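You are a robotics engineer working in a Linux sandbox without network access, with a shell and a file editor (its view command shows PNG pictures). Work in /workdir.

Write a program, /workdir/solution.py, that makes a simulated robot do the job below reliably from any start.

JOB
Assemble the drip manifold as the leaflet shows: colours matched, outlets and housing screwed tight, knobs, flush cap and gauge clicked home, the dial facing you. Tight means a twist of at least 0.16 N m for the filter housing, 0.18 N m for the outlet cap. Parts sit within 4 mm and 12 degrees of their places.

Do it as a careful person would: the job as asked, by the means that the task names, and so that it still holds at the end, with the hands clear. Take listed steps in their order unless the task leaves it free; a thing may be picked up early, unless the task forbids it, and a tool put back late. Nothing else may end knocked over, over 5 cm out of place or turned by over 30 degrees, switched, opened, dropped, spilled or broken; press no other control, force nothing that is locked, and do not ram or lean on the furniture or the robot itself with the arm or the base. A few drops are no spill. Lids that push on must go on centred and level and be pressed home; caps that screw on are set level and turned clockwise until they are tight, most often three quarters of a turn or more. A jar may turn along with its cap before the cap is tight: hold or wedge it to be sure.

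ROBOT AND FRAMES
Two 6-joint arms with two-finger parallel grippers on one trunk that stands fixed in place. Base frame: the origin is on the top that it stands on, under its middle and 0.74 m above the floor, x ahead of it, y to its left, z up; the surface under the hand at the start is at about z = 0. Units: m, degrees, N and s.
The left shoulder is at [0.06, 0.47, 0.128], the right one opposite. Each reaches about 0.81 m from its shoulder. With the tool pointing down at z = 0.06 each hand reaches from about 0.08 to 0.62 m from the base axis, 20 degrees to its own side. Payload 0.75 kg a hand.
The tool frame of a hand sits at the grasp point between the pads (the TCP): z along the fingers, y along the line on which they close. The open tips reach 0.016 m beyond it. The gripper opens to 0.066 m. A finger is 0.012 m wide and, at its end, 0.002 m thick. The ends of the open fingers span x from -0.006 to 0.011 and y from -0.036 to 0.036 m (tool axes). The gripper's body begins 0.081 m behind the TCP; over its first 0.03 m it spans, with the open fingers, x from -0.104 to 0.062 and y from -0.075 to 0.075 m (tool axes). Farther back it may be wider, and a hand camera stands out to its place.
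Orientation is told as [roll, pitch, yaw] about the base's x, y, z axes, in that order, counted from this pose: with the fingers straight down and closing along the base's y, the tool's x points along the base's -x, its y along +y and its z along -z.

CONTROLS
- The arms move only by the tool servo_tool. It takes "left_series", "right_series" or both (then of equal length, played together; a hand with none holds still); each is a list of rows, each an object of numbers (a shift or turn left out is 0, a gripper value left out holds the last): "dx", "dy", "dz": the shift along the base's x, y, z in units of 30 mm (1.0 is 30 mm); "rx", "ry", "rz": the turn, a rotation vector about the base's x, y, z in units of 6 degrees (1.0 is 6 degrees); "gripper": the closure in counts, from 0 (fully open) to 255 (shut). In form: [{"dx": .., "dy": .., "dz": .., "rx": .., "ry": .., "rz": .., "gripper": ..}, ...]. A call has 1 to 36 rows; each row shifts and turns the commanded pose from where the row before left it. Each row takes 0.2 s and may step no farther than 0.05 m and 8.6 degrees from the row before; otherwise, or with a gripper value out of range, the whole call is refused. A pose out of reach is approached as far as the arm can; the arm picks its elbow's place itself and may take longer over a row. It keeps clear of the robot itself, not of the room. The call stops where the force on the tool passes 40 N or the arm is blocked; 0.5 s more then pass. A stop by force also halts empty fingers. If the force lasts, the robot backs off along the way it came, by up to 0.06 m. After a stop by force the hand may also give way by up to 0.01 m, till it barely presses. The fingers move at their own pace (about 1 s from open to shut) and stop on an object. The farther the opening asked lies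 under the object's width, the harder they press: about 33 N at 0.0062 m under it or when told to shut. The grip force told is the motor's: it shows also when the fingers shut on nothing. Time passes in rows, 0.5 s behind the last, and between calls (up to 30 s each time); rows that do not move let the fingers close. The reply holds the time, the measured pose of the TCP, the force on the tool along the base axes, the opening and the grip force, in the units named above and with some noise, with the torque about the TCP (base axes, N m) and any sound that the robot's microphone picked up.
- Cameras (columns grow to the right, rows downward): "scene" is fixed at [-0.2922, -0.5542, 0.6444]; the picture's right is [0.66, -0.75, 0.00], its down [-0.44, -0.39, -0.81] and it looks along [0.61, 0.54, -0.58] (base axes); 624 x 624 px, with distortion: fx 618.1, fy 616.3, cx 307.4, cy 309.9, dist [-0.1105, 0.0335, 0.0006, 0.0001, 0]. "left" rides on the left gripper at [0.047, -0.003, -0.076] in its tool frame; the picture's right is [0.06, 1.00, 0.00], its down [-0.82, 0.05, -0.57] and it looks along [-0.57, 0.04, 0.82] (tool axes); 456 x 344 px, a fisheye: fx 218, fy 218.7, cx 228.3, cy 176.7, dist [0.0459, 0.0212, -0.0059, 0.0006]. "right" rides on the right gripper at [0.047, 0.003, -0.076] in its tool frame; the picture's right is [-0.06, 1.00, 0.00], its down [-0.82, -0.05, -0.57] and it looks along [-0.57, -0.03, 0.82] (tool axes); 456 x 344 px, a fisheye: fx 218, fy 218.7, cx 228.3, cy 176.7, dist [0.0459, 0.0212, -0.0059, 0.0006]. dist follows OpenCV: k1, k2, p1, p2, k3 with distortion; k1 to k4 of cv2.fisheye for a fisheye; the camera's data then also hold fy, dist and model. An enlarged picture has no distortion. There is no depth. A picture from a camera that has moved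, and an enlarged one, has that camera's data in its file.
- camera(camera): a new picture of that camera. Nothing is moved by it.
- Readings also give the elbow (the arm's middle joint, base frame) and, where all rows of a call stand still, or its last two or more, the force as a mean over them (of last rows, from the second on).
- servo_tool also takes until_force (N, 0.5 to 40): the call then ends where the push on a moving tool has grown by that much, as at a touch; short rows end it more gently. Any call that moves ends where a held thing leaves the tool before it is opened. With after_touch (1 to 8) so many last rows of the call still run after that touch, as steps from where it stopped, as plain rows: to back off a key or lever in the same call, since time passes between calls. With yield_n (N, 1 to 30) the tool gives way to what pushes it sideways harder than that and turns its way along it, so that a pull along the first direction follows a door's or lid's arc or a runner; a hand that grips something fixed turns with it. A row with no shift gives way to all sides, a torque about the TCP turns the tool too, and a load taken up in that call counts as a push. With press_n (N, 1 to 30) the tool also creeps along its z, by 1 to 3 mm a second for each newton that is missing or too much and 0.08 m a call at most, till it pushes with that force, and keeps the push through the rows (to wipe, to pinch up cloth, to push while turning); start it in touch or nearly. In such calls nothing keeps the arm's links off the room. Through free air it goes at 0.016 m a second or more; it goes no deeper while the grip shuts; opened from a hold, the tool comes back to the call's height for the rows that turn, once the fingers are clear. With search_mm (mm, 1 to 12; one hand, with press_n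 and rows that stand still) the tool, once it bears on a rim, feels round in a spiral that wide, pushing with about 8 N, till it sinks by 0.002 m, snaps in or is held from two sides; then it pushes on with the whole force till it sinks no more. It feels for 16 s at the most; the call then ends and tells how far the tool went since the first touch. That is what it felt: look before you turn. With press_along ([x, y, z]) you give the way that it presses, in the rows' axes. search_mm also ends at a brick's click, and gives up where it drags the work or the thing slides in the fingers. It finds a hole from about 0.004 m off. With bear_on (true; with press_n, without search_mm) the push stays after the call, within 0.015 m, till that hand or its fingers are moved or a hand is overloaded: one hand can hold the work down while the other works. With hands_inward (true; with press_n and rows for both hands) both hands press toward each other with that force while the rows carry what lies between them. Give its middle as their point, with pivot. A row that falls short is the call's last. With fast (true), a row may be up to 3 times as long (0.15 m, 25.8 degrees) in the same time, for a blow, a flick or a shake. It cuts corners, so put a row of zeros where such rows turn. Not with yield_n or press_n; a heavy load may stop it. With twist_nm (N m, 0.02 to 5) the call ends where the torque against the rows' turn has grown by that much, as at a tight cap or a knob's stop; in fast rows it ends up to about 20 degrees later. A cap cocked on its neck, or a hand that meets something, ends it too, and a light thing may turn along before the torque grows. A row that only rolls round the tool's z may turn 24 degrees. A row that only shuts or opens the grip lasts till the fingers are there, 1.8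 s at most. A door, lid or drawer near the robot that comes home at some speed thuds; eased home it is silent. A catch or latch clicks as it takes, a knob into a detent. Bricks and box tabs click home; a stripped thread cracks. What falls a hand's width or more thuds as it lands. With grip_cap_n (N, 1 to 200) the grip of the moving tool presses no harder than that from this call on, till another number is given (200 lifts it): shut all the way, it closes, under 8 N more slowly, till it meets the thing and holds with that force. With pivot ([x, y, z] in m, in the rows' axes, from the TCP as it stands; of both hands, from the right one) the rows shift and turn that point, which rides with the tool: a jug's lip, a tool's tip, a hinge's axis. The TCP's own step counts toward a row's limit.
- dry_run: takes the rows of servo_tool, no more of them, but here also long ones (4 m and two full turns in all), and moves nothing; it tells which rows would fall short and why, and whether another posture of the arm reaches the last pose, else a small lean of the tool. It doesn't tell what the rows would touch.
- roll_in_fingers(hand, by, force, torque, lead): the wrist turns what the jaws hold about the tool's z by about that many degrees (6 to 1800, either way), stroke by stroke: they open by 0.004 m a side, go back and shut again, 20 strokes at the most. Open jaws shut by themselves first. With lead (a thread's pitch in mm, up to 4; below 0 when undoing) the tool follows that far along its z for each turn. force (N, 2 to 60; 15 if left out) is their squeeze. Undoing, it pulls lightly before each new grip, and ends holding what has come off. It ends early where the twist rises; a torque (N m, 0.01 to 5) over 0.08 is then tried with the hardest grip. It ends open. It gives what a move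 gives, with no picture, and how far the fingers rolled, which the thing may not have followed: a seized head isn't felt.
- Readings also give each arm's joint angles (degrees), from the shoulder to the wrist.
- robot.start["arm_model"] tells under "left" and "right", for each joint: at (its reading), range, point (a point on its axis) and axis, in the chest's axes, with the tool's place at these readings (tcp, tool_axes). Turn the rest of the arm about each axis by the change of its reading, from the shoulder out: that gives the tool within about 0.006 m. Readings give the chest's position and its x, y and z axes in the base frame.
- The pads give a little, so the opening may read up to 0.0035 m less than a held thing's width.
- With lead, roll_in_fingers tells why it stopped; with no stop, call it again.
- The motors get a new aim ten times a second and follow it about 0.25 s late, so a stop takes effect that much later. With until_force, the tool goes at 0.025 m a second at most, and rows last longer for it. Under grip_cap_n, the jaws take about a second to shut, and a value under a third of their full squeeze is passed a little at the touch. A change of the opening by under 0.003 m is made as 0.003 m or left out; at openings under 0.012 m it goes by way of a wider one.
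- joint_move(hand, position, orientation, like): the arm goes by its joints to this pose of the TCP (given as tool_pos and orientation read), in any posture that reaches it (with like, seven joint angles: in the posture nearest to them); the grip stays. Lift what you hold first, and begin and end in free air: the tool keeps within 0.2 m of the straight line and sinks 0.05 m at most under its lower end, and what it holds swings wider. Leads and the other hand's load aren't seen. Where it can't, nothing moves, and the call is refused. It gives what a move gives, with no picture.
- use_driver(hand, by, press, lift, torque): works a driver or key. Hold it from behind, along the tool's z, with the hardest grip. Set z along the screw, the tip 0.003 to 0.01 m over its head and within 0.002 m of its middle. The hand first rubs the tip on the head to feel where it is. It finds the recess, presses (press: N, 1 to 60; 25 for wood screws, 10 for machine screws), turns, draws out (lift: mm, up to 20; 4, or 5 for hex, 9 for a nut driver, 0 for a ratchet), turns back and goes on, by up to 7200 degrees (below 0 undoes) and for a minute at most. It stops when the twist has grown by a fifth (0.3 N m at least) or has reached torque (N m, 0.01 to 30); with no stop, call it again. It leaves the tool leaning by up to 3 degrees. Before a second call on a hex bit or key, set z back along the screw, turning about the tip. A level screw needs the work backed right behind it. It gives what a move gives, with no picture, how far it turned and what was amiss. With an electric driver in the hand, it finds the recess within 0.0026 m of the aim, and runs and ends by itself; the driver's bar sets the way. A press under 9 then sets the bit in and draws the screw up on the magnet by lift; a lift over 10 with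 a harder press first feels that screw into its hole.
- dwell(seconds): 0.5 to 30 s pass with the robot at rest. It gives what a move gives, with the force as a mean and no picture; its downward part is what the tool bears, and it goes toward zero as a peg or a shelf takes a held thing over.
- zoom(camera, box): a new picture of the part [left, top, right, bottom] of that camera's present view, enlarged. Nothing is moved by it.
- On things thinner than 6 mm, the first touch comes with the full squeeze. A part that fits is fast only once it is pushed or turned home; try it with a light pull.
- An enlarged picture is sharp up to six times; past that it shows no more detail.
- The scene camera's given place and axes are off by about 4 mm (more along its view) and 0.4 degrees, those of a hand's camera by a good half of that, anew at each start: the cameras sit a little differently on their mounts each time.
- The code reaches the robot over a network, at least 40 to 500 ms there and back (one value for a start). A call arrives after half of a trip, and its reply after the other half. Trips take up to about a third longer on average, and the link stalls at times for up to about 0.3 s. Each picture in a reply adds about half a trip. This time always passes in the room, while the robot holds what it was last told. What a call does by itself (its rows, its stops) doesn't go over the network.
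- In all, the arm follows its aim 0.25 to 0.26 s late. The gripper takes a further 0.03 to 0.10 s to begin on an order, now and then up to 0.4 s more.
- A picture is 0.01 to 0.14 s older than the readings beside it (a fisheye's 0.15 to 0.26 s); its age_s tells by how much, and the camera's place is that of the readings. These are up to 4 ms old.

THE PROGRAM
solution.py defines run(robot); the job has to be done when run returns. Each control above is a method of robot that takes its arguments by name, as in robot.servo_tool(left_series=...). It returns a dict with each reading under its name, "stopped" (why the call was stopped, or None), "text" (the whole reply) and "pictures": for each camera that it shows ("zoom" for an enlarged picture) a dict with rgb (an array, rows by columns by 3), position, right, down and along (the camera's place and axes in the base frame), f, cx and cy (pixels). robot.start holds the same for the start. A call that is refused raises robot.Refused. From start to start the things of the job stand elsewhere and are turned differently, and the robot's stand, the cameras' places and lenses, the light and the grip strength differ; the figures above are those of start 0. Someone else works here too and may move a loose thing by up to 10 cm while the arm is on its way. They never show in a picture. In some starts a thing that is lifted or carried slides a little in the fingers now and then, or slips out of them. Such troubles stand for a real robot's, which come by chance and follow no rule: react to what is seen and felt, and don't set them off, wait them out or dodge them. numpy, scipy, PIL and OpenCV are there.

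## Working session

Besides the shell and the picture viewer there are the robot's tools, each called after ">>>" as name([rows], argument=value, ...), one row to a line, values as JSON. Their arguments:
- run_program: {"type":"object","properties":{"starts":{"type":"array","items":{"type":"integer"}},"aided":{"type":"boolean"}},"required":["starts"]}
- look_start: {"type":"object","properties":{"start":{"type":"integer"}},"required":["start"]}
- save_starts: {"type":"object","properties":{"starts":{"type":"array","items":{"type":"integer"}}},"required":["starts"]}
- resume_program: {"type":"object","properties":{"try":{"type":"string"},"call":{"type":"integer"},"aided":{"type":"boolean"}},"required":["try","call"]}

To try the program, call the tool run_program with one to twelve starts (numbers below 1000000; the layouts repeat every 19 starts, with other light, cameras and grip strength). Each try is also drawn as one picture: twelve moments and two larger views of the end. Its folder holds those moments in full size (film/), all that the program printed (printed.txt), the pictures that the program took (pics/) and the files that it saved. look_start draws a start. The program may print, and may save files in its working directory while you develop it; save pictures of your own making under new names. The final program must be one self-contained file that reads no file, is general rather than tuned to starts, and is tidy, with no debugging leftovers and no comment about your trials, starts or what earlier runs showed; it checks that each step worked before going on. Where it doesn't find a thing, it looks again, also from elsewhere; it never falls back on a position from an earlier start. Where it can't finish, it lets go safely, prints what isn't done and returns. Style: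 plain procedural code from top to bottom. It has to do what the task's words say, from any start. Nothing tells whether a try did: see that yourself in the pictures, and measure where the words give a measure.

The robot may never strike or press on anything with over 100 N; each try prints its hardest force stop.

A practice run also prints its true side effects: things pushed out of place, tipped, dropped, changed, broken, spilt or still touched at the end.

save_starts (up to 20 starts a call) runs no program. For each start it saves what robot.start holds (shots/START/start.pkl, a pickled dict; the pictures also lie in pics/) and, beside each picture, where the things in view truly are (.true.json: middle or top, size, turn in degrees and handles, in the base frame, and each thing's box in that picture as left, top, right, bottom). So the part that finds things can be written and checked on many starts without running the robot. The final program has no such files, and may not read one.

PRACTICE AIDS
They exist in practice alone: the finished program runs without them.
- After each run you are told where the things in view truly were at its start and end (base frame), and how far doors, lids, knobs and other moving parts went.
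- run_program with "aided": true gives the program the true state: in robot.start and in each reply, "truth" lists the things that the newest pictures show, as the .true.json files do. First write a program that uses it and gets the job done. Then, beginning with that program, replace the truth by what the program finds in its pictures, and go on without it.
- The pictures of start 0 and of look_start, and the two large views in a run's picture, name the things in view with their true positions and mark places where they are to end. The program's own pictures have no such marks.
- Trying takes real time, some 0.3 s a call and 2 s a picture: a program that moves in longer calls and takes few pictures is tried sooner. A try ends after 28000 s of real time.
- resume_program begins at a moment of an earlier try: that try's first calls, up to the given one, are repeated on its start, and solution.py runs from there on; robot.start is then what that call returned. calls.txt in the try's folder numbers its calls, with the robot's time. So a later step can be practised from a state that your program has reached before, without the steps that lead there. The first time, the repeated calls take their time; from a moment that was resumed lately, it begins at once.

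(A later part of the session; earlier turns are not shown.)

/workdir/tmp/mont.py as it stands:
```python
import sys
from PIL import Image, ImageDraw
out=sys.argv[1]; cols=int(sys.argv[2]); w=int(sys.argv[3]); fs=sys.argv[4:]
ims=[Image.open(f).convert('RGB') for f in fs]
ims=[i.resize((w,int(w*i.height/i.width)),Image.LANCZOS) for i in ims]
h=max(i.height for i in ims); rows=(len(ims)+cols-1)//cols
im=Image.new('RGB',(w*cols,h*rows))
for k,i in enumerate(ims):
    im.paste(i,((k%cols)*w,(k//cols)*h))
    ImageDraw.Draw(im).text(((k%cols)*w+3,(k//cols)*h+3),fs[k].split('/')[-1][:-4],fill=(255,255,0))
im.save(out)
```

View /workdir/runs/032_start4/film.png

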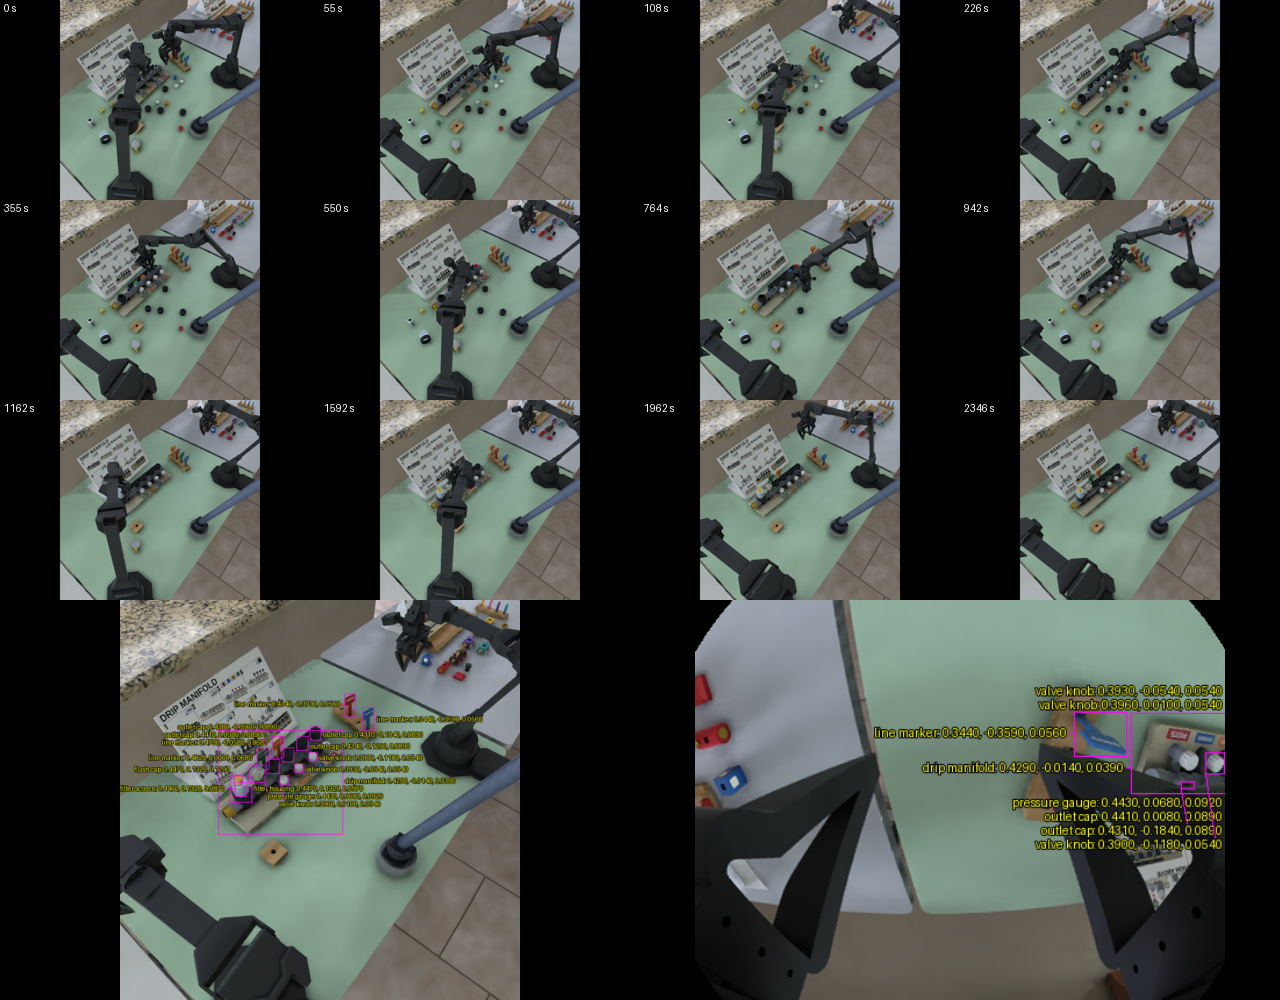

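```bash
cd /workdir; ls runs/032_start4 runs/032_start4/film; awk -F'[# ]' '$2>=712 && $2<=900' runs/032_start4/dev.txt | grep -v ' things ' | cut -c1-190 | awk '!/ board /||NR<40' | head -90
```

```text
runs/032_start4:
calls.txt
cases
cp
dev.txt
film
film.png
log.pkl
ov
pics
printed.txt
solution.py

runs/032_start4/film:
00_0s.png
01_55s.png
02_108s.png
03_226s.png
04_355s.png
05_550s.png
06_764s.png
07_942s.png
08_1162s.png
09_1592s.png
10_1962s.png
11_2346s.png
#713 board left match 0.83 119 surprise 1.32 move [ 1.94 -0.76  0.27] [-0.05 -0.06 -0.06]
#713 check 0.00 0 [0. 0. 0. 0. 0. 0.]
#714 CHECKPOINT STEP 16 marker t 2213 cpu 43
#714 TAKE green marker right [ 0.38 -0.36  0.01] cost 14.89 tilts 37.48 37.50 room 12.00 t 1310.00
#718 look 0.89 miss [  2.07  -1.78 -57.3 ] [ 0.38 -0.24 -0.22]
#720 look 0.66 miss [-1.12 -1.15  1.26] [-0.37 -0.37 -0.26]
#721 shut t 1322.70 F [ 1.61 -0.68  6.32] T [0.08 0.28 0.18] open 2.90 32.90
#723 in hand [-0.7  -0.07 -2.14 -0.25 -0.54 -0.24] match 0.97 34
#725 board right match 0.52 26 surprise 0.29 move [-0.22  0.06 -0.03] [-0.    0.01 -0.07]
#725 board right match 0.81 21 surprise 0.61 move [1.72 0.58 0.  ] [0.   0.   0.71]
#725 board right match 0.23 11 surprise 1.02 move [13.3  -0.9  -0.01] [-0.   -0.    4.65]
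#725 TROUBLE the manifold is not where it was
#725 CHECKPOINT trouble t 2238 cpu 43
#729 in hand [-0.66 -0.12 -2.39 -0.25 -0.47 -0.15] match 0.97 34
#731 down [-3.11  3.7   0.4 ] t 1338.20 F [ 0.  -1.8  9.3] T [-0.28  0.11  0.15] open 2.90 32.50
#736 TAKE green marker left [0.22 0.   0.  ] cost 14.41 tilts 36.92 37.50 room 12.00 t 1344.00
#739 gone marker [0.22 0.   0.  ]
#739 TROUBLE the marker is not where it was
#739 CHECKPOINT trouble t 2268 cpu 44
#743 board left match 1.00 112 surprise 0.31 move [ 0.32  0.41 -0.21] [ 0.02  0.02 -0.1 ]
#746 board right match 0.99 108 surprise 0.32 move [ 0.14  0.18 -0.17] [0.01 0.02 0.01]
#749 board left match 0.98 86 surprise 0.43 move [-0.25 -0.07 -0.24] [ 0.01  0.04 -0.05]
#752 board right match 0.97 90 surprise 0.23 move [ 0.01  0.19 -0.1 ] [0.01 0.02 0.01]
#755 board left match 0.90 94 surprise 1.05 move [-0.64  0.17 -0.7 ] [ 0.03  0.09 -0.04]
#757 board left match 1.00 120 surprise 0.71 move [-0.13  0.39 -0.45] [0.07 0.02 0.  ]
#759 board left match 0.89 50 surprise 0.62 move [ 0.28 -0.47  0.19] [-0.04 -0.04 -0.03]
#762 board right match 0.97 138 surprise 0.78 move [ 0.23 -0.48 -0.41] [-0.05  0.03 -0.03]
#764 board right match 1.00 153 surprise 0.38 move [ 0.14  0.13 -0.17] [ 0.02  0.   -0.01]
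#767 board left match 0.92 86 surprise 0.42 move [ 0.16 -0.33 -0.03] [-0.03 -0.01 -0.01]
#770 board right match 0.95 87 surprise 0.21 move [ 0.05  0.18 -0.04] [0.02 0.01 0.01]
#772 board right match 1.00 136 surprise 0.21 move [-0.01  0.11 -0.1 ] [ 0.01  0.01 -0.  ]
#775 board left match 0.91 129 surprise 0.66 move [-0.52  0.05 -0.32] [ 0.03  0.06 -0.04]
#778 board right match 1.00 173 surprise 0.66 move [ 0.28  0.32 -0.23] [ 0.02 -0.01 -0.02]
#781 board left match 0.86 31 surprise 0.11 move [-0.04 -0.06 -0.05] [-0.    0.01 -0.01]
#784 board right match 0.97 117 surprise 0.25 move [-0.07  0.14 -0.1 ] [0.01 0.01 0.02]
#787 board left match 0.87 34 surprise 0.44 move [ 0.19 -0.42  0.32] [-0.04 -0.03 -0.02]
#790 board right match 1.00 79 surprise 0.73 move [0.45 0.47 0.58] [ 0.06 -0.07  0.  ]
#793 board left match 0.67 20 surprise 0.05 move [-0.01 -0.05  0.01] [-0. -0. -0.]
#793 TAKE green marker left [0.22 0.   0.  ] cost 1.12 tilts 0.00 0.00 room 12.00 t 1472.30
#796 look 0.71 miss [  4.8    2.18 -58.91] [0.04 0.12 0.72]
#798 look 0.88 miss [-0.41  1.58 -2.18] [ 0.2   0.14 -0.37]
#799 shut t 1481.30 F [-0.15 -1.34  9.56] T [ 0.56 -0.06 -0.04] open 42.60 32.70
#801 in hand [-0.9   0.58  4.67  0.09  0.92  0.57] match 0.87 184
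#803 in hand [-1.1   0.7   5.23  0.25  0.73  0.66] match 0.89 202
#805 down [-2.19  0.57 -1.97] t 1492.60 F [-2.8  6.5  6.3] T [-0.39  0.    0.02] open 42.60 32.20
#808 TAKE green marker right [ 0.28 -0.02  0.  ] cost 0.47 tilts 0.00 0.00 room 12.00 t 1496.00
#811 gone insert [0.21 0.01 0.  ]
#812 look 0.82 miss [  3.42   5.3  -55.81] [ 0.23 -0.19  0.17]
#814 look 0.82 miss [-0.17  0.24 -1.09] [-0.06  0.18 -0.23]
#815 shut t 1510.80 F [ 2.97  7.36 11.29] T [-0.47  0.21 -0.02] open 42.80 33.30
#817 in hand [-0.86 -0.16  3.22 -0.2   1.58 -1.25] match 0.87 138
#819 in hand [-1.12 -0.15  3.54 -0.35  1.89 -1.28] match 0.86 139
#821 down [-1.53  0.17  0.56] t 1518.70 F [ -6.8 -15.5   6.7] T [-0.19  0.07 -0.01] open 42.80 33.20
#824 TAKE green marker right [ 0.28 -0.02  0.  ] cost 0.33 tilts 0.00 0.00 room 12.00 t 1521.90
#827 look 0.81 miss [ -0.43   6.09 -63.68] [-0.05  0.43 -0.01]
#829 look 0.84 miss [-2.19  0.34 -0.88] [-0.08  0.21 -0.22]
#830 shut t 1529.60 F [ -4.6  -11.11   9.27] T [-0.16  0.32  0.1 ] open 42.80 32.80
#832 in hand [-0.61 -0.16  3.12 -0.29  1.33 -1.08] match 0.87 137
#834 in hand [-0.97 -0.18  3.58 -0.47  1.62 -1.07] match 0.85 137
#836 down [-1.02  0.86  0.76] t 1538.90 F [ -6.  -20.8   5.9] T [0.38 0.09 0.05] open 42.80 33.00
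#839 TAKE green marker left [0.22 0.   0.  ] cost 40.52 tilts 52.50 37.50 room 4.58 t 1542.10
#843 look 0.78 miss [ -0.61  -2.07 -58.4 ] [-0.13 -0.5   0.32]
#845 look 0.86 miss [ 0.82  1.83 -4.94] [ 0.06  0.59 -0.38]
#847 look 0.86 miss [-0.16  1.36 -4.47] [ 0.5  -0.36 -0.27]
#849 look 0.86 miss [-0.99  0.38 -4.56] [0.01 0.21 0.09]
#851 shut t 1565.20 F [-1.55 10.94 29.11] T [ 0.2   0.72 -0.51] open 42.60 32.90
#853 in hand [ 5.52  0.66  5.97 -0.23 -0.15 -0.03] match 0.77 148
#855 CHECKPOINT over marker t 2520 cpu 53
#857 in hand [ 5.58  0.51  6.1  -0.14 -0.28  0.02] match 0.88 350
#857 line up [1.26 2.35 5.42]
#858 line up [-0.79 -0.    4.52]
#859 dip [-0.58  0.74 19.19] aim 17.30 t 1579.70 F [-4.4  4.3  3.1] T [0.15 0.06 0.16] open 42.60 34.00
#860 dip [-0.3   0.29 18.77] aim 13.30 t 1580.60 F [-7.7 11.6  2. ] T [-0.08 -0.08  0.01] open 42.60 33.00
#861 scribbled [-3.95  0.79  8.4 ] t 1587.80 F [ 0.3 -3.5  3. ] T [0.01 0.25 0.17] open 42.60 32.40
#862 sunk [-3.91  0.77  3.97] t 1589.00 F [ 1.5 -4.3  6.4] T [0.2  0.34 0.17] open 42.60 33.40
#865 check 0.85 137 [-0.31 -0.   -5.56 -0.2  -1.79 -0.05]
#866 CHECKPOINT STEP 17 marker t 2565 cpu 53
#866 TAKE orange marker right [ 0.47 -0.38  0.01] cost 6.71 tilts 22.48 22.50 room 12.00 t 1593.30
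#870 look 0.39 miss [  8.04  -3.98 -58.86] [ 0.45 -0.16 -3.22]
#872 look 0.46 miss [ 1.68 -0.79  2.84] [ 0.06 -0.14  2.41]
#874 look 0.55 miss [0.47 1.35 0.41] [-0.17  0.13  0.42]
#875 shut t 1609.80 F [ 0.47 -0.82  5.17] T [-0.11  0.08  0.07] open 2.90 33.30
#877 in hand [-0.66 -0.15  0.12 -0.43 -1.15  0.42] match 0.69 43
#879 CHECKPOINT over marker t 2594 cpu 54
#881 in hand [-4.91 -0.53 -0.82 -0.23  2.01  0.34] match 0.85 64
#881 line up [-0.43 -3.98  5.68]
#882 line up [-1.46  0.09  4.65]
#883 line up [-0.12  0.05  4.86]
#884 dip [-0.81  0.23 16.69] aim 17.30 t 1625.60 F [-8.  -5.7 -0.9] T [ 0.14 -0.11 -0.04] open 2.90 32.60
#885 dip [-1.36  0.21 12.32] aim 13.30 t 1626.50 F [-12.5  -9.9  -2.7] T [ 0.34 -0.28 -0.06] open 2.90 32.70
```

```bash
cd /workdir; ls runs/032_start4/pics | sed -n '1,3p'; grep -n "" runs/032_start4/calls.txt | sed -n '724,727p' | cut -c1-160; ls runs/032_start4/ov | awk -F_ '$1>=714 && $1<=960' | tr '\n' ' '; awk -F'[# ]' '$2>=884 && $2<=955' runs/032_start4/dev.txt | grep -v ' things \| board ' | cut -c1-190
```

```text
000_left.json
000_left.png
000_right.json
724:724 1328.4 s servo_tool
725:725 1328.4 s camera
726:726 1329.4 s servo_tool
727:727 1330.9 s servo_tool
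0717_hover_marker.jpg 0718_look_marker.jpg 0720_look_marker.jpg 0723_hand_marker.jpg 0729_hand_marker.jpg 0739_hover_marker.jpg 0795_hover_marker.jpg 0796_look_marker.jpg 0798_look_marker.jpg 0801_hand_marker.jpg 0803_hand_marker.jpg 0811_hover_marker.jpg 0812_look_marker.jpg 0814_look_marker.jpg 0817_hand_marker.jpg 0819_hand_marker.jpg 0826_hover_marker.jpg 0827_look_marker.jpg 0829_look_marker.jpg 0832_hand_marker.jpg 0834_hand_marker.jpg 0842_hover_marker.jpg 0843_look_marker.jpg 0845_look_marker.jpg 0847_look_marker.jpg 0849_look_marker.jpg 0853_hand_marker.jpg 0855_base.jpg 0857_hand_marker.jpg 0865_check_marker.jpg 0869_hover_marker.jpg 0870_look_marker.jpg 0872_look_marker.jpg 0874_look_marker.jpg 0877_hand_marker.jpg 0879_base.jpg 0881_hand_marker.jpg 0890_check_marker.jpg 0893_hover_marker.jpg 0894_look_marker.jpg 0948_hover_marker.jpg 0949_look_marker.jpg 0951_look_marker.jpg #884 dip [-0.81  0.23 16.69] aim 17.30 t 1625.60 F [-8.  -5.7 -0.9] T [ 0.14 -0.11 -0.04] open 2.90 32.60
#885 dip [-1.36  0.21 12.32] aim 13.30 t 1626.50 F [-12.5  -9.9  -2.7] T [ 0.34 -0.28 -0.06] open 2.90 32.70
#886 dip [-1.69  0.05  8.13] aim 7.30 t 1627.70 F [-7.  -6.9  0.5] T [0.08 0.02 0.1 ] open 2.90 32.50
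#887 sunk [-1.79 -0.17  4.37] t 1628.70 F [-3.8 -1.1  2.7] T [0.   0.   0.05] open 2.90 33.60
#890 check 0.83 100 [-0.35 -0.05 -1.54  0.18 -1.59 -0.25]
#891 CHECKPOINT STEP 18 marker t 2623 cpu 54
#891 TAKE blue marker right [ 0.33 -0.35  0.01] cost 2.19 tilts 7.53 7.50 room 12.00 t 1632.10
#894 look 0.23
#894 TROUBLE the marker cannot be taken as planned
#894 CHECKPOINT trouble t 2628 cpu 54
#898 gone insert [ 0.49 -0.35  0.01]
#898 gone marker [ 0.53 -0.4   0.  ]
#902 gone insert [ 0.37 -0.32  0.  ]
#908 gone marker [ 0.57 -0.49  0.  ]
#935 gone insert [ 0.37 -0.45  0.  ]
#945 TAKE blue marker right [ 0.33 -0.35  0.01] cost 2.19 tilts 7.53 7.50 room 12.00 t 1713.50
#948 gone insert [ 0.36 -0.41  0.  ]
#949 look 0.27 miss [  0.87  -0.24 -58.05] [ 0.1  -0.39 -0.05]
#951 look 0.11 miss [ 1.51 -1.18  0.41] [ 0.2  -0.06 -0.26]
#952 shut t 1723.80 F [-1.85 -0.2   2.81] T [-0.01 -0.3   0.03] open 0.00 23.30
#952 TROUBLE the fingers did not get hold of the marker
#952 CHECKPOINT trouble t 2733 cpu 60
```

```bash
cd /workdir/runs/032_start4; ls pics | grep -E '^0?72[0-9]' ; python /workdir/tmp/mont.py /workdir/tmp/a.png 4 340 ov/0717* ov/0720* ov/0723* $(ls pics/*725*.png | head -1) ov/0869* ov/0870* ov/0874* ov/0879* ov/0881* ov/0890* ov/0893* ov/0894*
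```

```text
723_zoom.json
723_zoom.png
726_left.json
726_left.png
727_zoom.json
727_zoom.png
729_zoom.json
729_zoom.pngls: cannot access 'pics/*725*.png': No such file or directory
```

View /workdir/tmp/a.png

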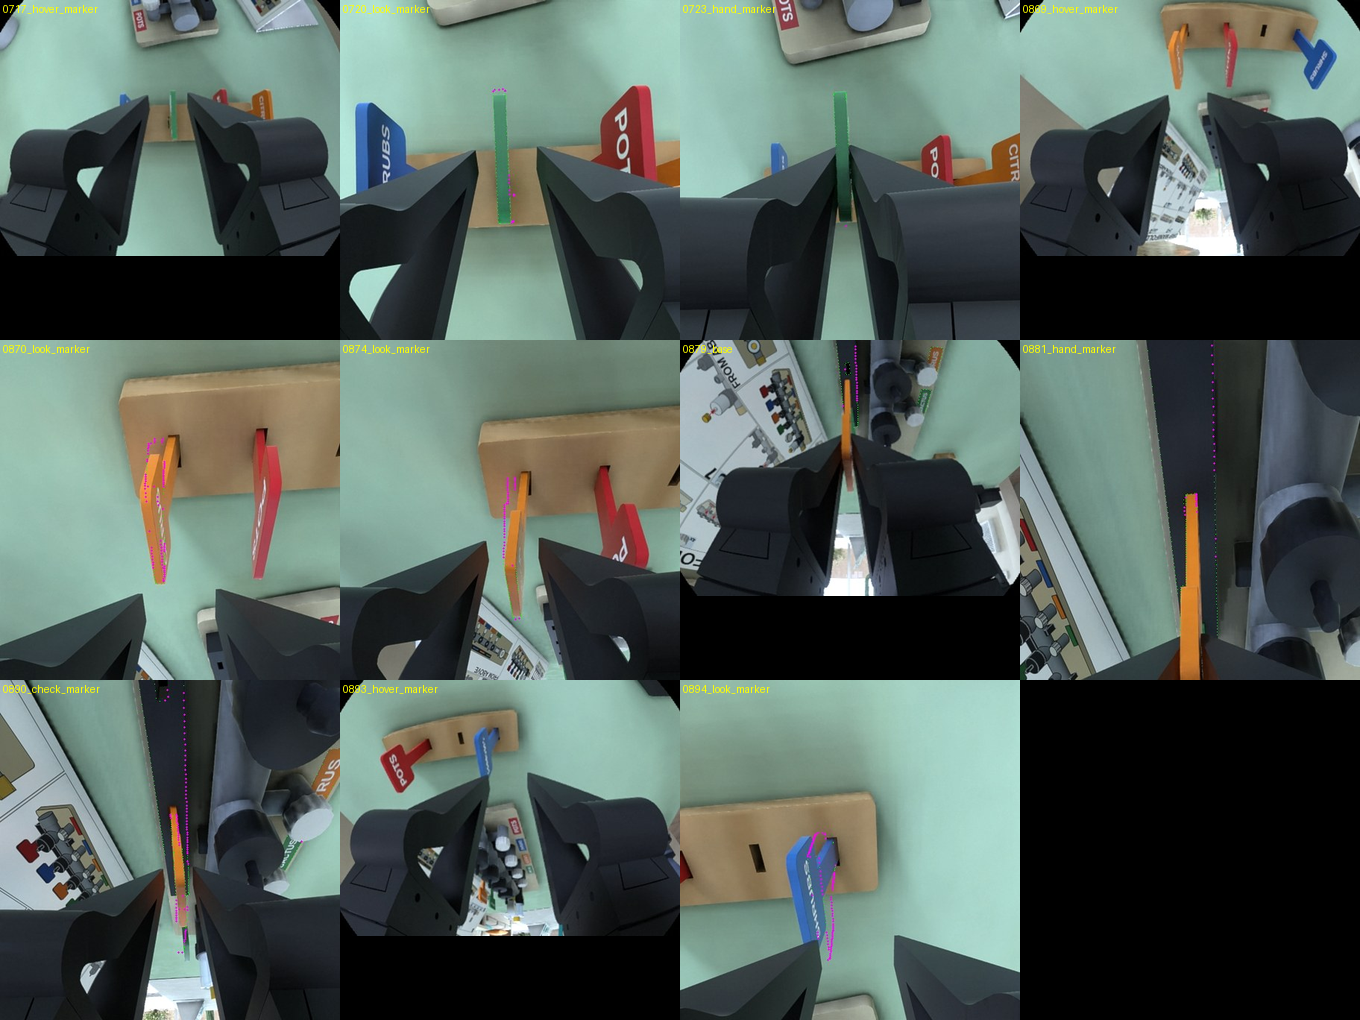

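```bash
cd /workdir; cat > dev/lg.py <<'E'
import pickle,sys,glob,numpy as np
np.set_printoptions(precision=1,suppress=True,linewidth=220)
def load(run):
    f=open(glob.glob(f'/workdir/runs/{run}*/log.pkl')[0],'rb'); L=[]
    try:
        while 1: L.append(pickle.load(f))
    except EOFError: return L
if __name__=='__main__':
    L=load(sys.argv[1]); h=sys.argv[2]; off=int(sys.argv[5]) if len(sys.argv)>5 else 0
    for i in range(int(sys.argv[3]),int(sys.argv[4])+1):
        n,kw,r=L[i-off]
        if n in('zoom','camera'): print(i,n); continue
        rows=kw.get(h+'_series',[]); s=np.array([[x.get(k,0) for k in('dx','dy','dz')] for x in rows]).sum(0)*30 if rows else 0
        print(i,len(rows),s,{k:v for k,v in kw.items() if 'series' not in k},np.array(r[h+'_tool_pos'])*1e3,np.array(r[h+'_orientation']),'F',np.array(r[h+'_ft_force']),'T',np.array(r[h+'_wrist_torque']).round(2).tolist(),r[h+'_opening'],(r['stopped'] or '')[:50],r.get('heard',''))
E
python dev/lg.py 032_start4 right 717 724; python dev/lg.py 032_start4 right 873 878; grep -E 'marker (green|orange|red|blue)' runs/032_start4/dev.txt | head -4; grep ' things ' runs/032_start4/dev.txt | grep -o 'rack[^ ]* [^ ]*[^ ]*' | uniq | head
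```

```text
717 camera
718 zoom
719 10 [  1.    0.3 -57. ] {} [ 365.1 -371.9   92.9] [ -1.2  36.1 -99.4] F [ 0.8 -0.4  5. ] T [0.06, 0.3, 0.2] 0.0241  
720 zoom
721 1 [0 0 0] {'grip_cap_n': 200} [ 365.1 -371.3   93.1] [ -1.1  36.4 -99.4] F [ 2.6 -1.9  7.6] T [0.08, 0.28, 0.18] 0.0029  
722 5 [ 4.6 -1.8 64.3] {} [ 367.8 -373.5  145.1] [ -0.1  35.5 -99.1] F [ 1.3 -0.1 -6.7] T [-0.03, -0.3, -0.18] 0.0029  
723 zoom
724 17 [107.6 371.5  27.8] {} [479.7  -4.2 172.2] [  2.   35.7 -90.1] F [8.7 6.7 5. ] T [-0.31, 0.13, 0.12] 0.0029  
873 9 [ 1.6 -0.9  2.9] {} [ 465.5 -394.4   95.5] [  0.5 -20.   79.7] F [ 1.3 -1.4  5.1] T [-0.05, 0.29, 0.14] 0.0238  
874 zoom
875 1 [0 0 0] {'grip_cap_n': 200} [ 465.6 -393.6   95.3] [  0.6 -20.1  79.6] F [-0.1 -0.8  5.1] T [-0.11, 0.08, 0.07] 0.0029  
876 5 [ 4.1 -1.6 69.9] {} [ 468.4 -395.   147.1] [ -0.2 -19.7  79.8] F [ 0.  -0.1 -7.4] T [0.04, -0.32, -0.14] 0.0029  
877 zoom
878 16 [  6.1 328.   18.9] {} [478.8 -64.5 170. ] [ -1.9 -18.9  89.3] F [10.6  8.7  4.8] T [-0.3, 0.19, 0.02] 0.0029  
#41 marker blue [-75.75  -0.03   6.02  -0.02   1.28  -0.11]
#41 marker green [-27.63  -0.11   4.97  -0.02   0.28   0.15]
#41 marker red [19.31 -0.23  4.   -0.08  0.09 -0.06]
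#41 marker orange [66.44 -0.14  3.53 -0.03 -0.17  0.19]
rack[ 0.4
```

```bash
cd /workdir; awk -F'[# ]' '$2>=636 && $2<=745' runs/032_start0/dev.txt | grep -v ' things ' | cut -c1-170
```

```text
#637 board left match 1.00 60 surprise 0.42 move [0.1  0.66 0.1 ] [-0.   -0.02  0.1 ]
#637 check 0.66 89 [-0.07  0.03  0.46  0.28 -0.03  0.  ]
#638 CHECKPOINT STEP 14 flush cap t 2184 cpu 46
#638 TAKE None flush cap left [0.08 0.3  0.  ] cost 10.11 tilts 0.00 0.00 room 2.50 t 1371.60
#640 gone knob [ 0.26  0.32 -0.  ]
#641 look 0.79 miss [  2.61  -3.07 -57.59] [-1.08 -0.07 -0.16]
#643 look 0.73 miss [ 2.18 -1.82  0.14] [-0.76 -0.32 -0.05]
#645 look 0.79 miss [-0.13  0.59 -0.19] [-0.29  0.33  0.04]
#646 shut t 1388.40 F [-1.6  -0.86 10.74] T [0.47 0.08 0.  ] open 20.80 32.60
#648 in hand [-1.43  0.15  0.94  0.12 -0.36 -0.15] match 0.82 63
#650 board left match 0.94 195 surprise 0.61 move [ 0.04 -0.62  0.01] [-0.04 -0.01 -0.03]
#650 CHECKPOINT over flush cap t 2215 cpu 47
#652 board left match 0.90 105 surprise 1.88 move [0.53 0.78 0.29] [ 0.02 -0.04 -0.04]
#652 in hand [-1.8   0.21  1.65  0.13 -0.55 -0.15] match 0.96 49
#652 line up [1.68 0.22 4.66]
#653 line up [-1.41 -0.59  2.15]
#654 line up [1.23 0.11 6.16]
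#655 dip [1.17 0.62 6.02] aim 6.66 t 1406.30 F [-0.3 -0.2  4.7] T [0.13 0.24 0.04] open 20.80 32.70
#656 dip [1.4  0.86 4.43] aim 2.66 t 1407.50 F [-1.3  0.9  4.5] T [0.19 0.33 0.02] open 20.80 33.60
#657 sunk [ 1.84  0.45 -2.72] t 1408.80 F [-7.7  6.   0.9] T [-0.17 -0.11  0.01] open 20.80 32.70
#658    reply: None | heard snap
#658 pressed 20 snap t 1412.00 F [ 2.61 -2.51 22.8 ] T [0.36 0.39 0.  ] open 20.80 33.40
#661 board left match 0.92 109 surprise 0.39 move [0.25 0.1  0.1 ] [ 0.01 -0.02 -0.12]
#661 check 0.94 81 [ 0.5   0.02 -2.27 -0.    0.45  0.  ]
#662 CHECKPOINT STEP 15 gauge t 2252 cpu 47
#662 TAKE None gauge left [0.27 0.25 0.01] cost 7.54 tilts 7.50 7.50 room 12.00 t 1416.40
#665 look 0.94 miss [  2.23  -1.3  -56.15] [-0.7   0.34  0.63]
#667 look 0.96 miss [ 0.53 -0.24 -1.08] [ 0.27 -0.3  -0.17]
#668 shut t 1426.70 F [ 0.1  -0.36  5.99] T [0.16 0.07 0.03] open 19.60 32.80
#668 TROUBLE the fingers did not get hold of the gauge
#668 CHECKPOINT trouble t 2265 cpu 49
#670 TAKE None gauge left [0.27 0.25 0.01] cost 6.19 tilts 7.76 7.50 room 12.00 t 1431.00
#673 look 0.93 miss [  2.12  -3.35 -54.95] [-0.35 -0.29  1.  ]
#675 look 0.93 miss [-0.74  3.42 -3.02] [ 0.08 -0.18 -0.08]
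#677 look 0.97 miss [ 0.58 -1.06 -0.3 ] [-0.29 -0.24 -0.07]
#678 shut t 1443.00 F [ 0.95 -2.23  7.63] T [0.39 0.3  0.05] open 19.60 33.10
#678 TROUBLE the fingers did not get hold of the gauge
#678 CHECKPOINT trouble t 2284 cpu 50
#680 TAKE None gauge left [0.27 0.25 0.01] cost 5.59 tilts 7.86 7.50 room 12.00 t 1447.20
#683 look 0.93 miss [  1.97  -3.12 -58.12] [-0.06 -0.59  1.09]
#685 look 0.96 miss [0.46 0.67 0.71] [0.11 0.1  0.33]
#686 shut t 1456.20 F [ 0.43 -0.56  5.6 ] T [0.15 0.1  0.02] open 10.60 33.20
#688 in hand [ 1.87  0.14 -1.1   0.19 -0.67 -0.05] match 0.93 121
#690 in hand [ 1.93  0.09 -1.2   0.04 -1.   -0.01] match 0.92 122
#692 down [ 0.26  0.1  -1.31] t 1465.80 F [-2.5  0.1 11.8] T [0.01 0.06 0.03] open 10.60 32.80
#695 TAKE None gauge left [0.32 0.28 0.01] cost 22.56 tilts 45.00 45.00 room 9.31 t 1469.60
#698 look 0.95 miss [  5.    -4.9  -57.79] [-0.99 -0.34  0.42]
#700 look 0.82 miss [ 1.6   1.66 -0.99] [ 0.03 -0.02 -0.34]
#701 shut t 1479.90 F [-4.05  3.23 11.69] T [-0.07 -0.28  0.16] open 42.60 33.00
#703 in hand [ 0.84  0.04 -0.76  0.08 -0.26  0.9 ] match 0.93 41
#705 board left match 0.78 131 surprise 1.46 move [ 1.16 -1.45  0.64] [-0.1  -0.14  0.11]
#705 CHECKPOINT over gauge t 2343 cpu 53
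#707 board left match 0.94 141 surprise 1.09 move [-0.44  0.27  0.05] [-0.02 -0.07  0.03]
#707 in hand [ 0.84  0.04 -0.76  0.08 -0.26  0.9 ] match 0.00 0
#707 line up [-1.25 -1.08  6.1 ]
#708 line up [ 0.77 -0.01  4.4 ]
#709 dip [ 0.75  0.74 13.24] aim 11.70 t 1496.90 F [-2.7  1.9  5.2] T [-0.08  0.27 -0.22] open 42.60 33.20
#710 dip [-0.05 -0.39  9.39] aim 7.70 t 1498.00 F [-2.3  0.5  3. ] T [-0.11  0.17 -0.19] open 42.60 32.50
#711 dip [-0.09  0.06  3.99] aim 3.70 t 1499.30 F [-2.5  0.7  2.2] T [-0.14  0.19 -0.26] open 42.60 33.10
#712 sunk [-0.4  -0.25  1.71] t 1500.70 F [-6.9  3.   7. ] T [ 0.02 -0.22  0.11] open 42.60 32.90
#715 board left match 0.90 140 surprise 0.35 move [ 0.22 -0.09  0.15] [-0.01 -0.02  0.  ]
#715 check 0.15 9 [ 0.15  0.    8.7  -0.    0.21 -0.48]
#716 TAKE None gauge left [0.4  0.09 0.06] cost 3.00 tilts 0.00 0.00 room 12.00 t 1506.10
#718 board left match 0.98 198 surprise 1.52 move [-0.79  0.49 -0.91] [ 0.12  0.04 -0.09]
#719 board left match 0.96 72 surprise 1.78 move [0.58 0.05 0.25] [ 0.01 -0.04 -0.05]
#719 look 0.00 miss [  3.18  -0.78 -61.43] [ 0.23 -0.07 -0.68]
#721 board left match 0.97 34 surprise 0.30 move [ 0.15 -0.08 -0.01] [-0. -0.  0.]
#721 look 0.00 miss [ 0.43 -1.24  0.75] [-0.21 -0.38 -0.06]
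#722 shut t 1516.20 F [-0.3  -0.13  4.6 ] T [0.25 0.21 0.02] open 19.10 32.70
#723 turned [ 0.2  -0.3   0.22] t 1522.00 F [-4.26  1.71 -0.6 ] T [ 0.04 -0.05  0.02] open 19.10 32.70
#724 sunk [ 0.03 -0.56  1.1 ] t 1523.50 F [-3.1  0.5  5.6] T [-0.02  0.04  0.04] open 19.10 32.70
#725    reply: None | heard snap
#725 pressed 20 snap t 1526.70 F [ 1.15 -4.52 22.54] T [0.59 0.7  0.  ] open 19.10 33.10
#728 board left match 0.71 95 surprise 0.79 move [ 1.15 -0.69  0.22] [-0.03 -0.01  0.13]
#728 check 0.00 0 [-0.  0.  0.  0.  0. -0.]
#729 CHECKPOINT STEP 16 marker t 2420 cpu 54
#729 TAKE green marker right [ 0.32 -0.3   0.01] cost 10.33 tilts 29.99 30.00 room 12.00 t 1531.00
#733 look 0.95 miss [  0.32   0.49 -56.64] [ 0.32 -0.1  -0.22]
#735 look 0.91 miss [ 1.72 -0.82 -1.27] [ 0.05 -0.19 -0.28]
#736 shut t 1544.50 F [ 1.11 -1.11  6.23] T [-0.1   0.31  0.18] open 2.90 32.80
#738 in hand [-3.16  0.47  0.73  0.07  0.24  0.35] match 1.00 28
#740 board right match 0.57 34 surprise 0.72 move [-0.62  0.79 -0.02] [ 0.03  0.05 -0.03]
#740 board right match 0.23 20 surprise 2.05 move [11.01 12.37 -0.01] [ 0.01 -0.01 -0.34]
#740 board right match 0.22 13 surprise 0.89 move [11.35  6.58  0.01] [-0.    0.    4.41]
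#740 TROUBLE the manifold is not where it was
#740 CHECKPOINT trouble t 2444 cpu 54
#744 in hand [-3.49  0.42  1.83  0.1   0.1   0.31] match 1.00 29
```

```bash
cd /workdir; awk -F'[# ]' '$2>=555 && $2<=660' runs/032_start1/dev.txt | grep -v ' things \| board ' | cut -c1-170
```

```text
#555 CHECKPOINT STEP 13 housing t 1803 cpu 40
#555 TAKE None housing left [0.36 0.36 0.03] cost 23.76 tilts 43.50 52.50 room 12.00 t 1093.30
#558 look 0.60 miss [  2.73   1.92 -60.15] [ 0.18 -0.48  2.25]
#560 look 0.52 miss [ 0.57 -0.61  0.49] [-0.3  -0.47 -0.92]
#561 shut t 1105.20 F [ 0.63 -1.81  6.31] T [-0.04  0.05  0.07] open 44.80 32.90
#563 in hand [ 2.15  0.25  0.39 -0.58  1.91  0.37] match 0.62 108
#565 in hand [ 0.55  0.13 -0.73 -0.53  4.17  0.29] match 0.57 73
#567 down [-3.22 -1.22  4.27] t 1117.00 F [-1.1  1.4 20.3] T [ 0.03 -0.45 -0.01] open 44.80 32.80
#570 TAKE None housing left [0.36 0.36 0.  ] cost 0.56 tilts 0.00 0.00 room 12.00 t 1120.70
#573 look 0.76 miss [  2.8   1.2 -56.1] [-0.42 -0.72 -0.11]
#575 look 0.76 miss [ 1.13 -0.57  2.27] [-0.4  -1.13 -0.17]
#576 shut t 1132.50 F [-1.41  0.68  3.59] T [-0.12 -0.37 -0.03] open 44.80 32.80
#578 in hand [ 2.41  0.13 -5.53 -0.02 -8.41  0.16] match 0.63 62
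#580 CHECKPOINT over housing t 1863 cpu 41
#582 in hand [ 2.58  0.15 -5.61 -0.14 -9.24  0.15] match 0.64 110
#582 line up [-7.2   6.65  8.72]
#583 line up [-4.67  7.49  7.45]
#584 line up [-7.99  6.01  7.86]
#586 in hand [ 1.97  0.13 -5.39 -0.14 -9.83  0.15] match 0.70 126
#586 line up [-5.24  6.28  6.31]
#587 line up [-10.33   9.85   5.45]
#588 line up [-9.77 10.67  4.73]
#590 in hand [  0.14   0.18  -3.62  -0.11 -14.36   0.15] match 0.68 94
#590 line up [ 5.96 -2.03  6.21]
#591 line up [-6.35  5.9   4.35]
#592 line up [-6.29  7.55  4.72]
#594 in hand [  0.02   0.2   -3.19   0.06 -16.8    0.18] match 0.84 133
#594 line up [-5.36  6.15  3.7 ]
#595 line up [-10.15   8.27   7.53]
#596 line up [-12.99   8.18   7.17]
#597 dip [-13.01   7.76  12.98] aim 9.87 t 1171.30 F [-15.5  10.7   3. ] T [-0.55 -0.35  0.03] open 44.30 31.20
#598 scribbled [-12.86   8.04  12.51] t 1178.60 F [ 16.  -16.5  18.4] T [-0.24  0.12 -0.07] open 44.30 31.60
#599 dip [-12.67   7.93  12.68] aim 5.07 t 1179.60 F [-13.4   8.8   8. ] T [-0.83 -0.2   0.  ] open 44.30 31.80
#600 scribbled [-12.52   8.53  11.89] t 1187.00 F [ 14.6 -14.9  20.4] T [-0.21  0.08 -0.06] open 44.30 31.80
#601 scribbled [-13.06   9.58  11.2 ] t 1194.20 F [ 12.3 -13.8  18.6] T [-0.15  0.14 -0.06] open 44.30 31.20
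#605 in hand [  1.85   0.73  -4.03   0.34 -22.08   0.13] match 0.89 100
#605 line up [-17.16  20.43  11.94]
#606 line up [-30.57  32.92   2.71]
#607 line up [-32.19  32.94   4.4 ]
#609 in hand [  1.7    0.77  -3.99   0.4  -22.81   0.14] match 0.83 52
#609 line up [-30.32  32.83   5.12]
#610 line up [-34.07  35.13   3.45]
#611 line up [-34.03  35.55   4.68]
#613 in hand [  1.7    0.77  -3.99   0.4  -22.81   0.14] match 0.24 27
#613 line up [-27.67  18.84  10.15]
#614 line up [-21.78  21.6    3.43]
#615 line up [-19.11  23.71   8.6 ]
#617 in hand [  1.7    0.77  -3.99   0.4  -22.81   0.14] match 0.19 34
#617 line up [-20.66  21.43   2.64]
#618 line up [-18.86  23.2    6.58]
#619 line up [-20.51  21.12   3.67]
#620 dip [-23.54  19.48   4.76] aim 7.70 t 1228.80 F [-13.5   8.    4.5] T [-0.01 -0.02 -0.11] open 42.90 27.00
#621 sunk [-24.54  19.88   2.12] t 1229.80 F [-1.4 -1.7 10.9] T [ 0.23  0.19 -0.16] open 42.90 27.00
#621 strokes -110.00 190.00
#622 stroke 24.78 total 24.78 [-11.31  26.37   0.28]  t 1231.50 F [  9.7 -10.5   5.4] T [-0.01  0.08 -0.07] open 42.90 27.50
#626 regrip [15.16 32.33  8.2 ] [23.04  4.87  0.03]
#627 regrip [ -1.41  -0.45 -13.45] [ 0.29  1.26 -0.52]
#628 regrip [ -2.08   3.39 -12.3 ] [1.7  1.75 0.26]
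#629    reply: stopped in row 8 (left hand): the force on the tool passed its limit at 40 N (the readings are from after the stop); the commanded pose is now the measured
#629 TROUBLE the left hand met something: stopped in row 8 (left hand): the force on the tool passed its limit at 40 N (the readings are from after the stop); the command
#629 CHECKPOINT trouble t 2107 cpu 43
#631 TAKE None housing left [0.43 0.09 0.07] cost 1.01 tilts 0.00 0.00 room 12.00 t 1248.60
#633 TROUBLE the housing is not where it was
#633 CHECKPOINT trouble t 2118 cpu 43
#633 TAKE None housing left [0.45 0.08 0.07] cost 4.28 tilts 7.50 7.50 room 12.00 t 1253.30
#636 look 0.00 miss [  0.18  -0.37 -54.08] [-0.55 -0.58  0.28]
#638 look 0.00 miss [0.86 0.31 1.5 ] [-0.13  0.12  0.04]
#639 shut t 1261.00 F [-1.24  1.08  2.96] T [-0.02  0.02  0.04] open 0.00 25.20
#639 TROUBLE the fingers did not get hold of the housing
#639 CHECKPOINT trouble t 2127 cpu 43
#641 TAKE None housing left [0.45 0.09 0.07] cost 4.28 tilts 7.50 7.50 room 12.00 t 1264.30
#644 look 0.00 miss [ -1.29  -0.89 -61.65] [ 0.16  0.14 -0.1 ]
#646 look 0.00 miss [-0.95 -2.33  1.55] [ 0.14  0.15 -0.3 ]
#648 look 0.00 miss [ 0.08 -1.64  4.63] [-0.95 -0.53 -0.14]
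#650 look 0.00 miss [-0.9   0.96 -3.83] [0.66 0.27 0.11]
#652 shut t 1281.00 F [-2.28  2.17  1.66] T [0.17 0.26 0.06] open 0.00 26.00
#652 TROUBLE the fingers did not get hold of the housing
#652 CHECKPOINT trouble t 2148 cpu 44
#654 TAKE None housing left [0.45 0.09 0.07] cost 4.28 tilts 7.50 7.50 room 12.00 t 1284.50
#657 look 0.00 miss [ -1.6   -0.36 -57.19] [-0.24 -0.12 -0.29]
#659 look 0.00 miss [ 1.77 -1.67  1.68] [-0.31 -0.2   0.01]
#660 shut t 1291.50 F [ 1.55 -2.18  3.57] T [0.16 0.23 0.04] open 0.00 26.00
#660 TROUBLE the fingers did not get hold of the housing
#660 CHECKPOINT trouble t 2160 cpu 44
```

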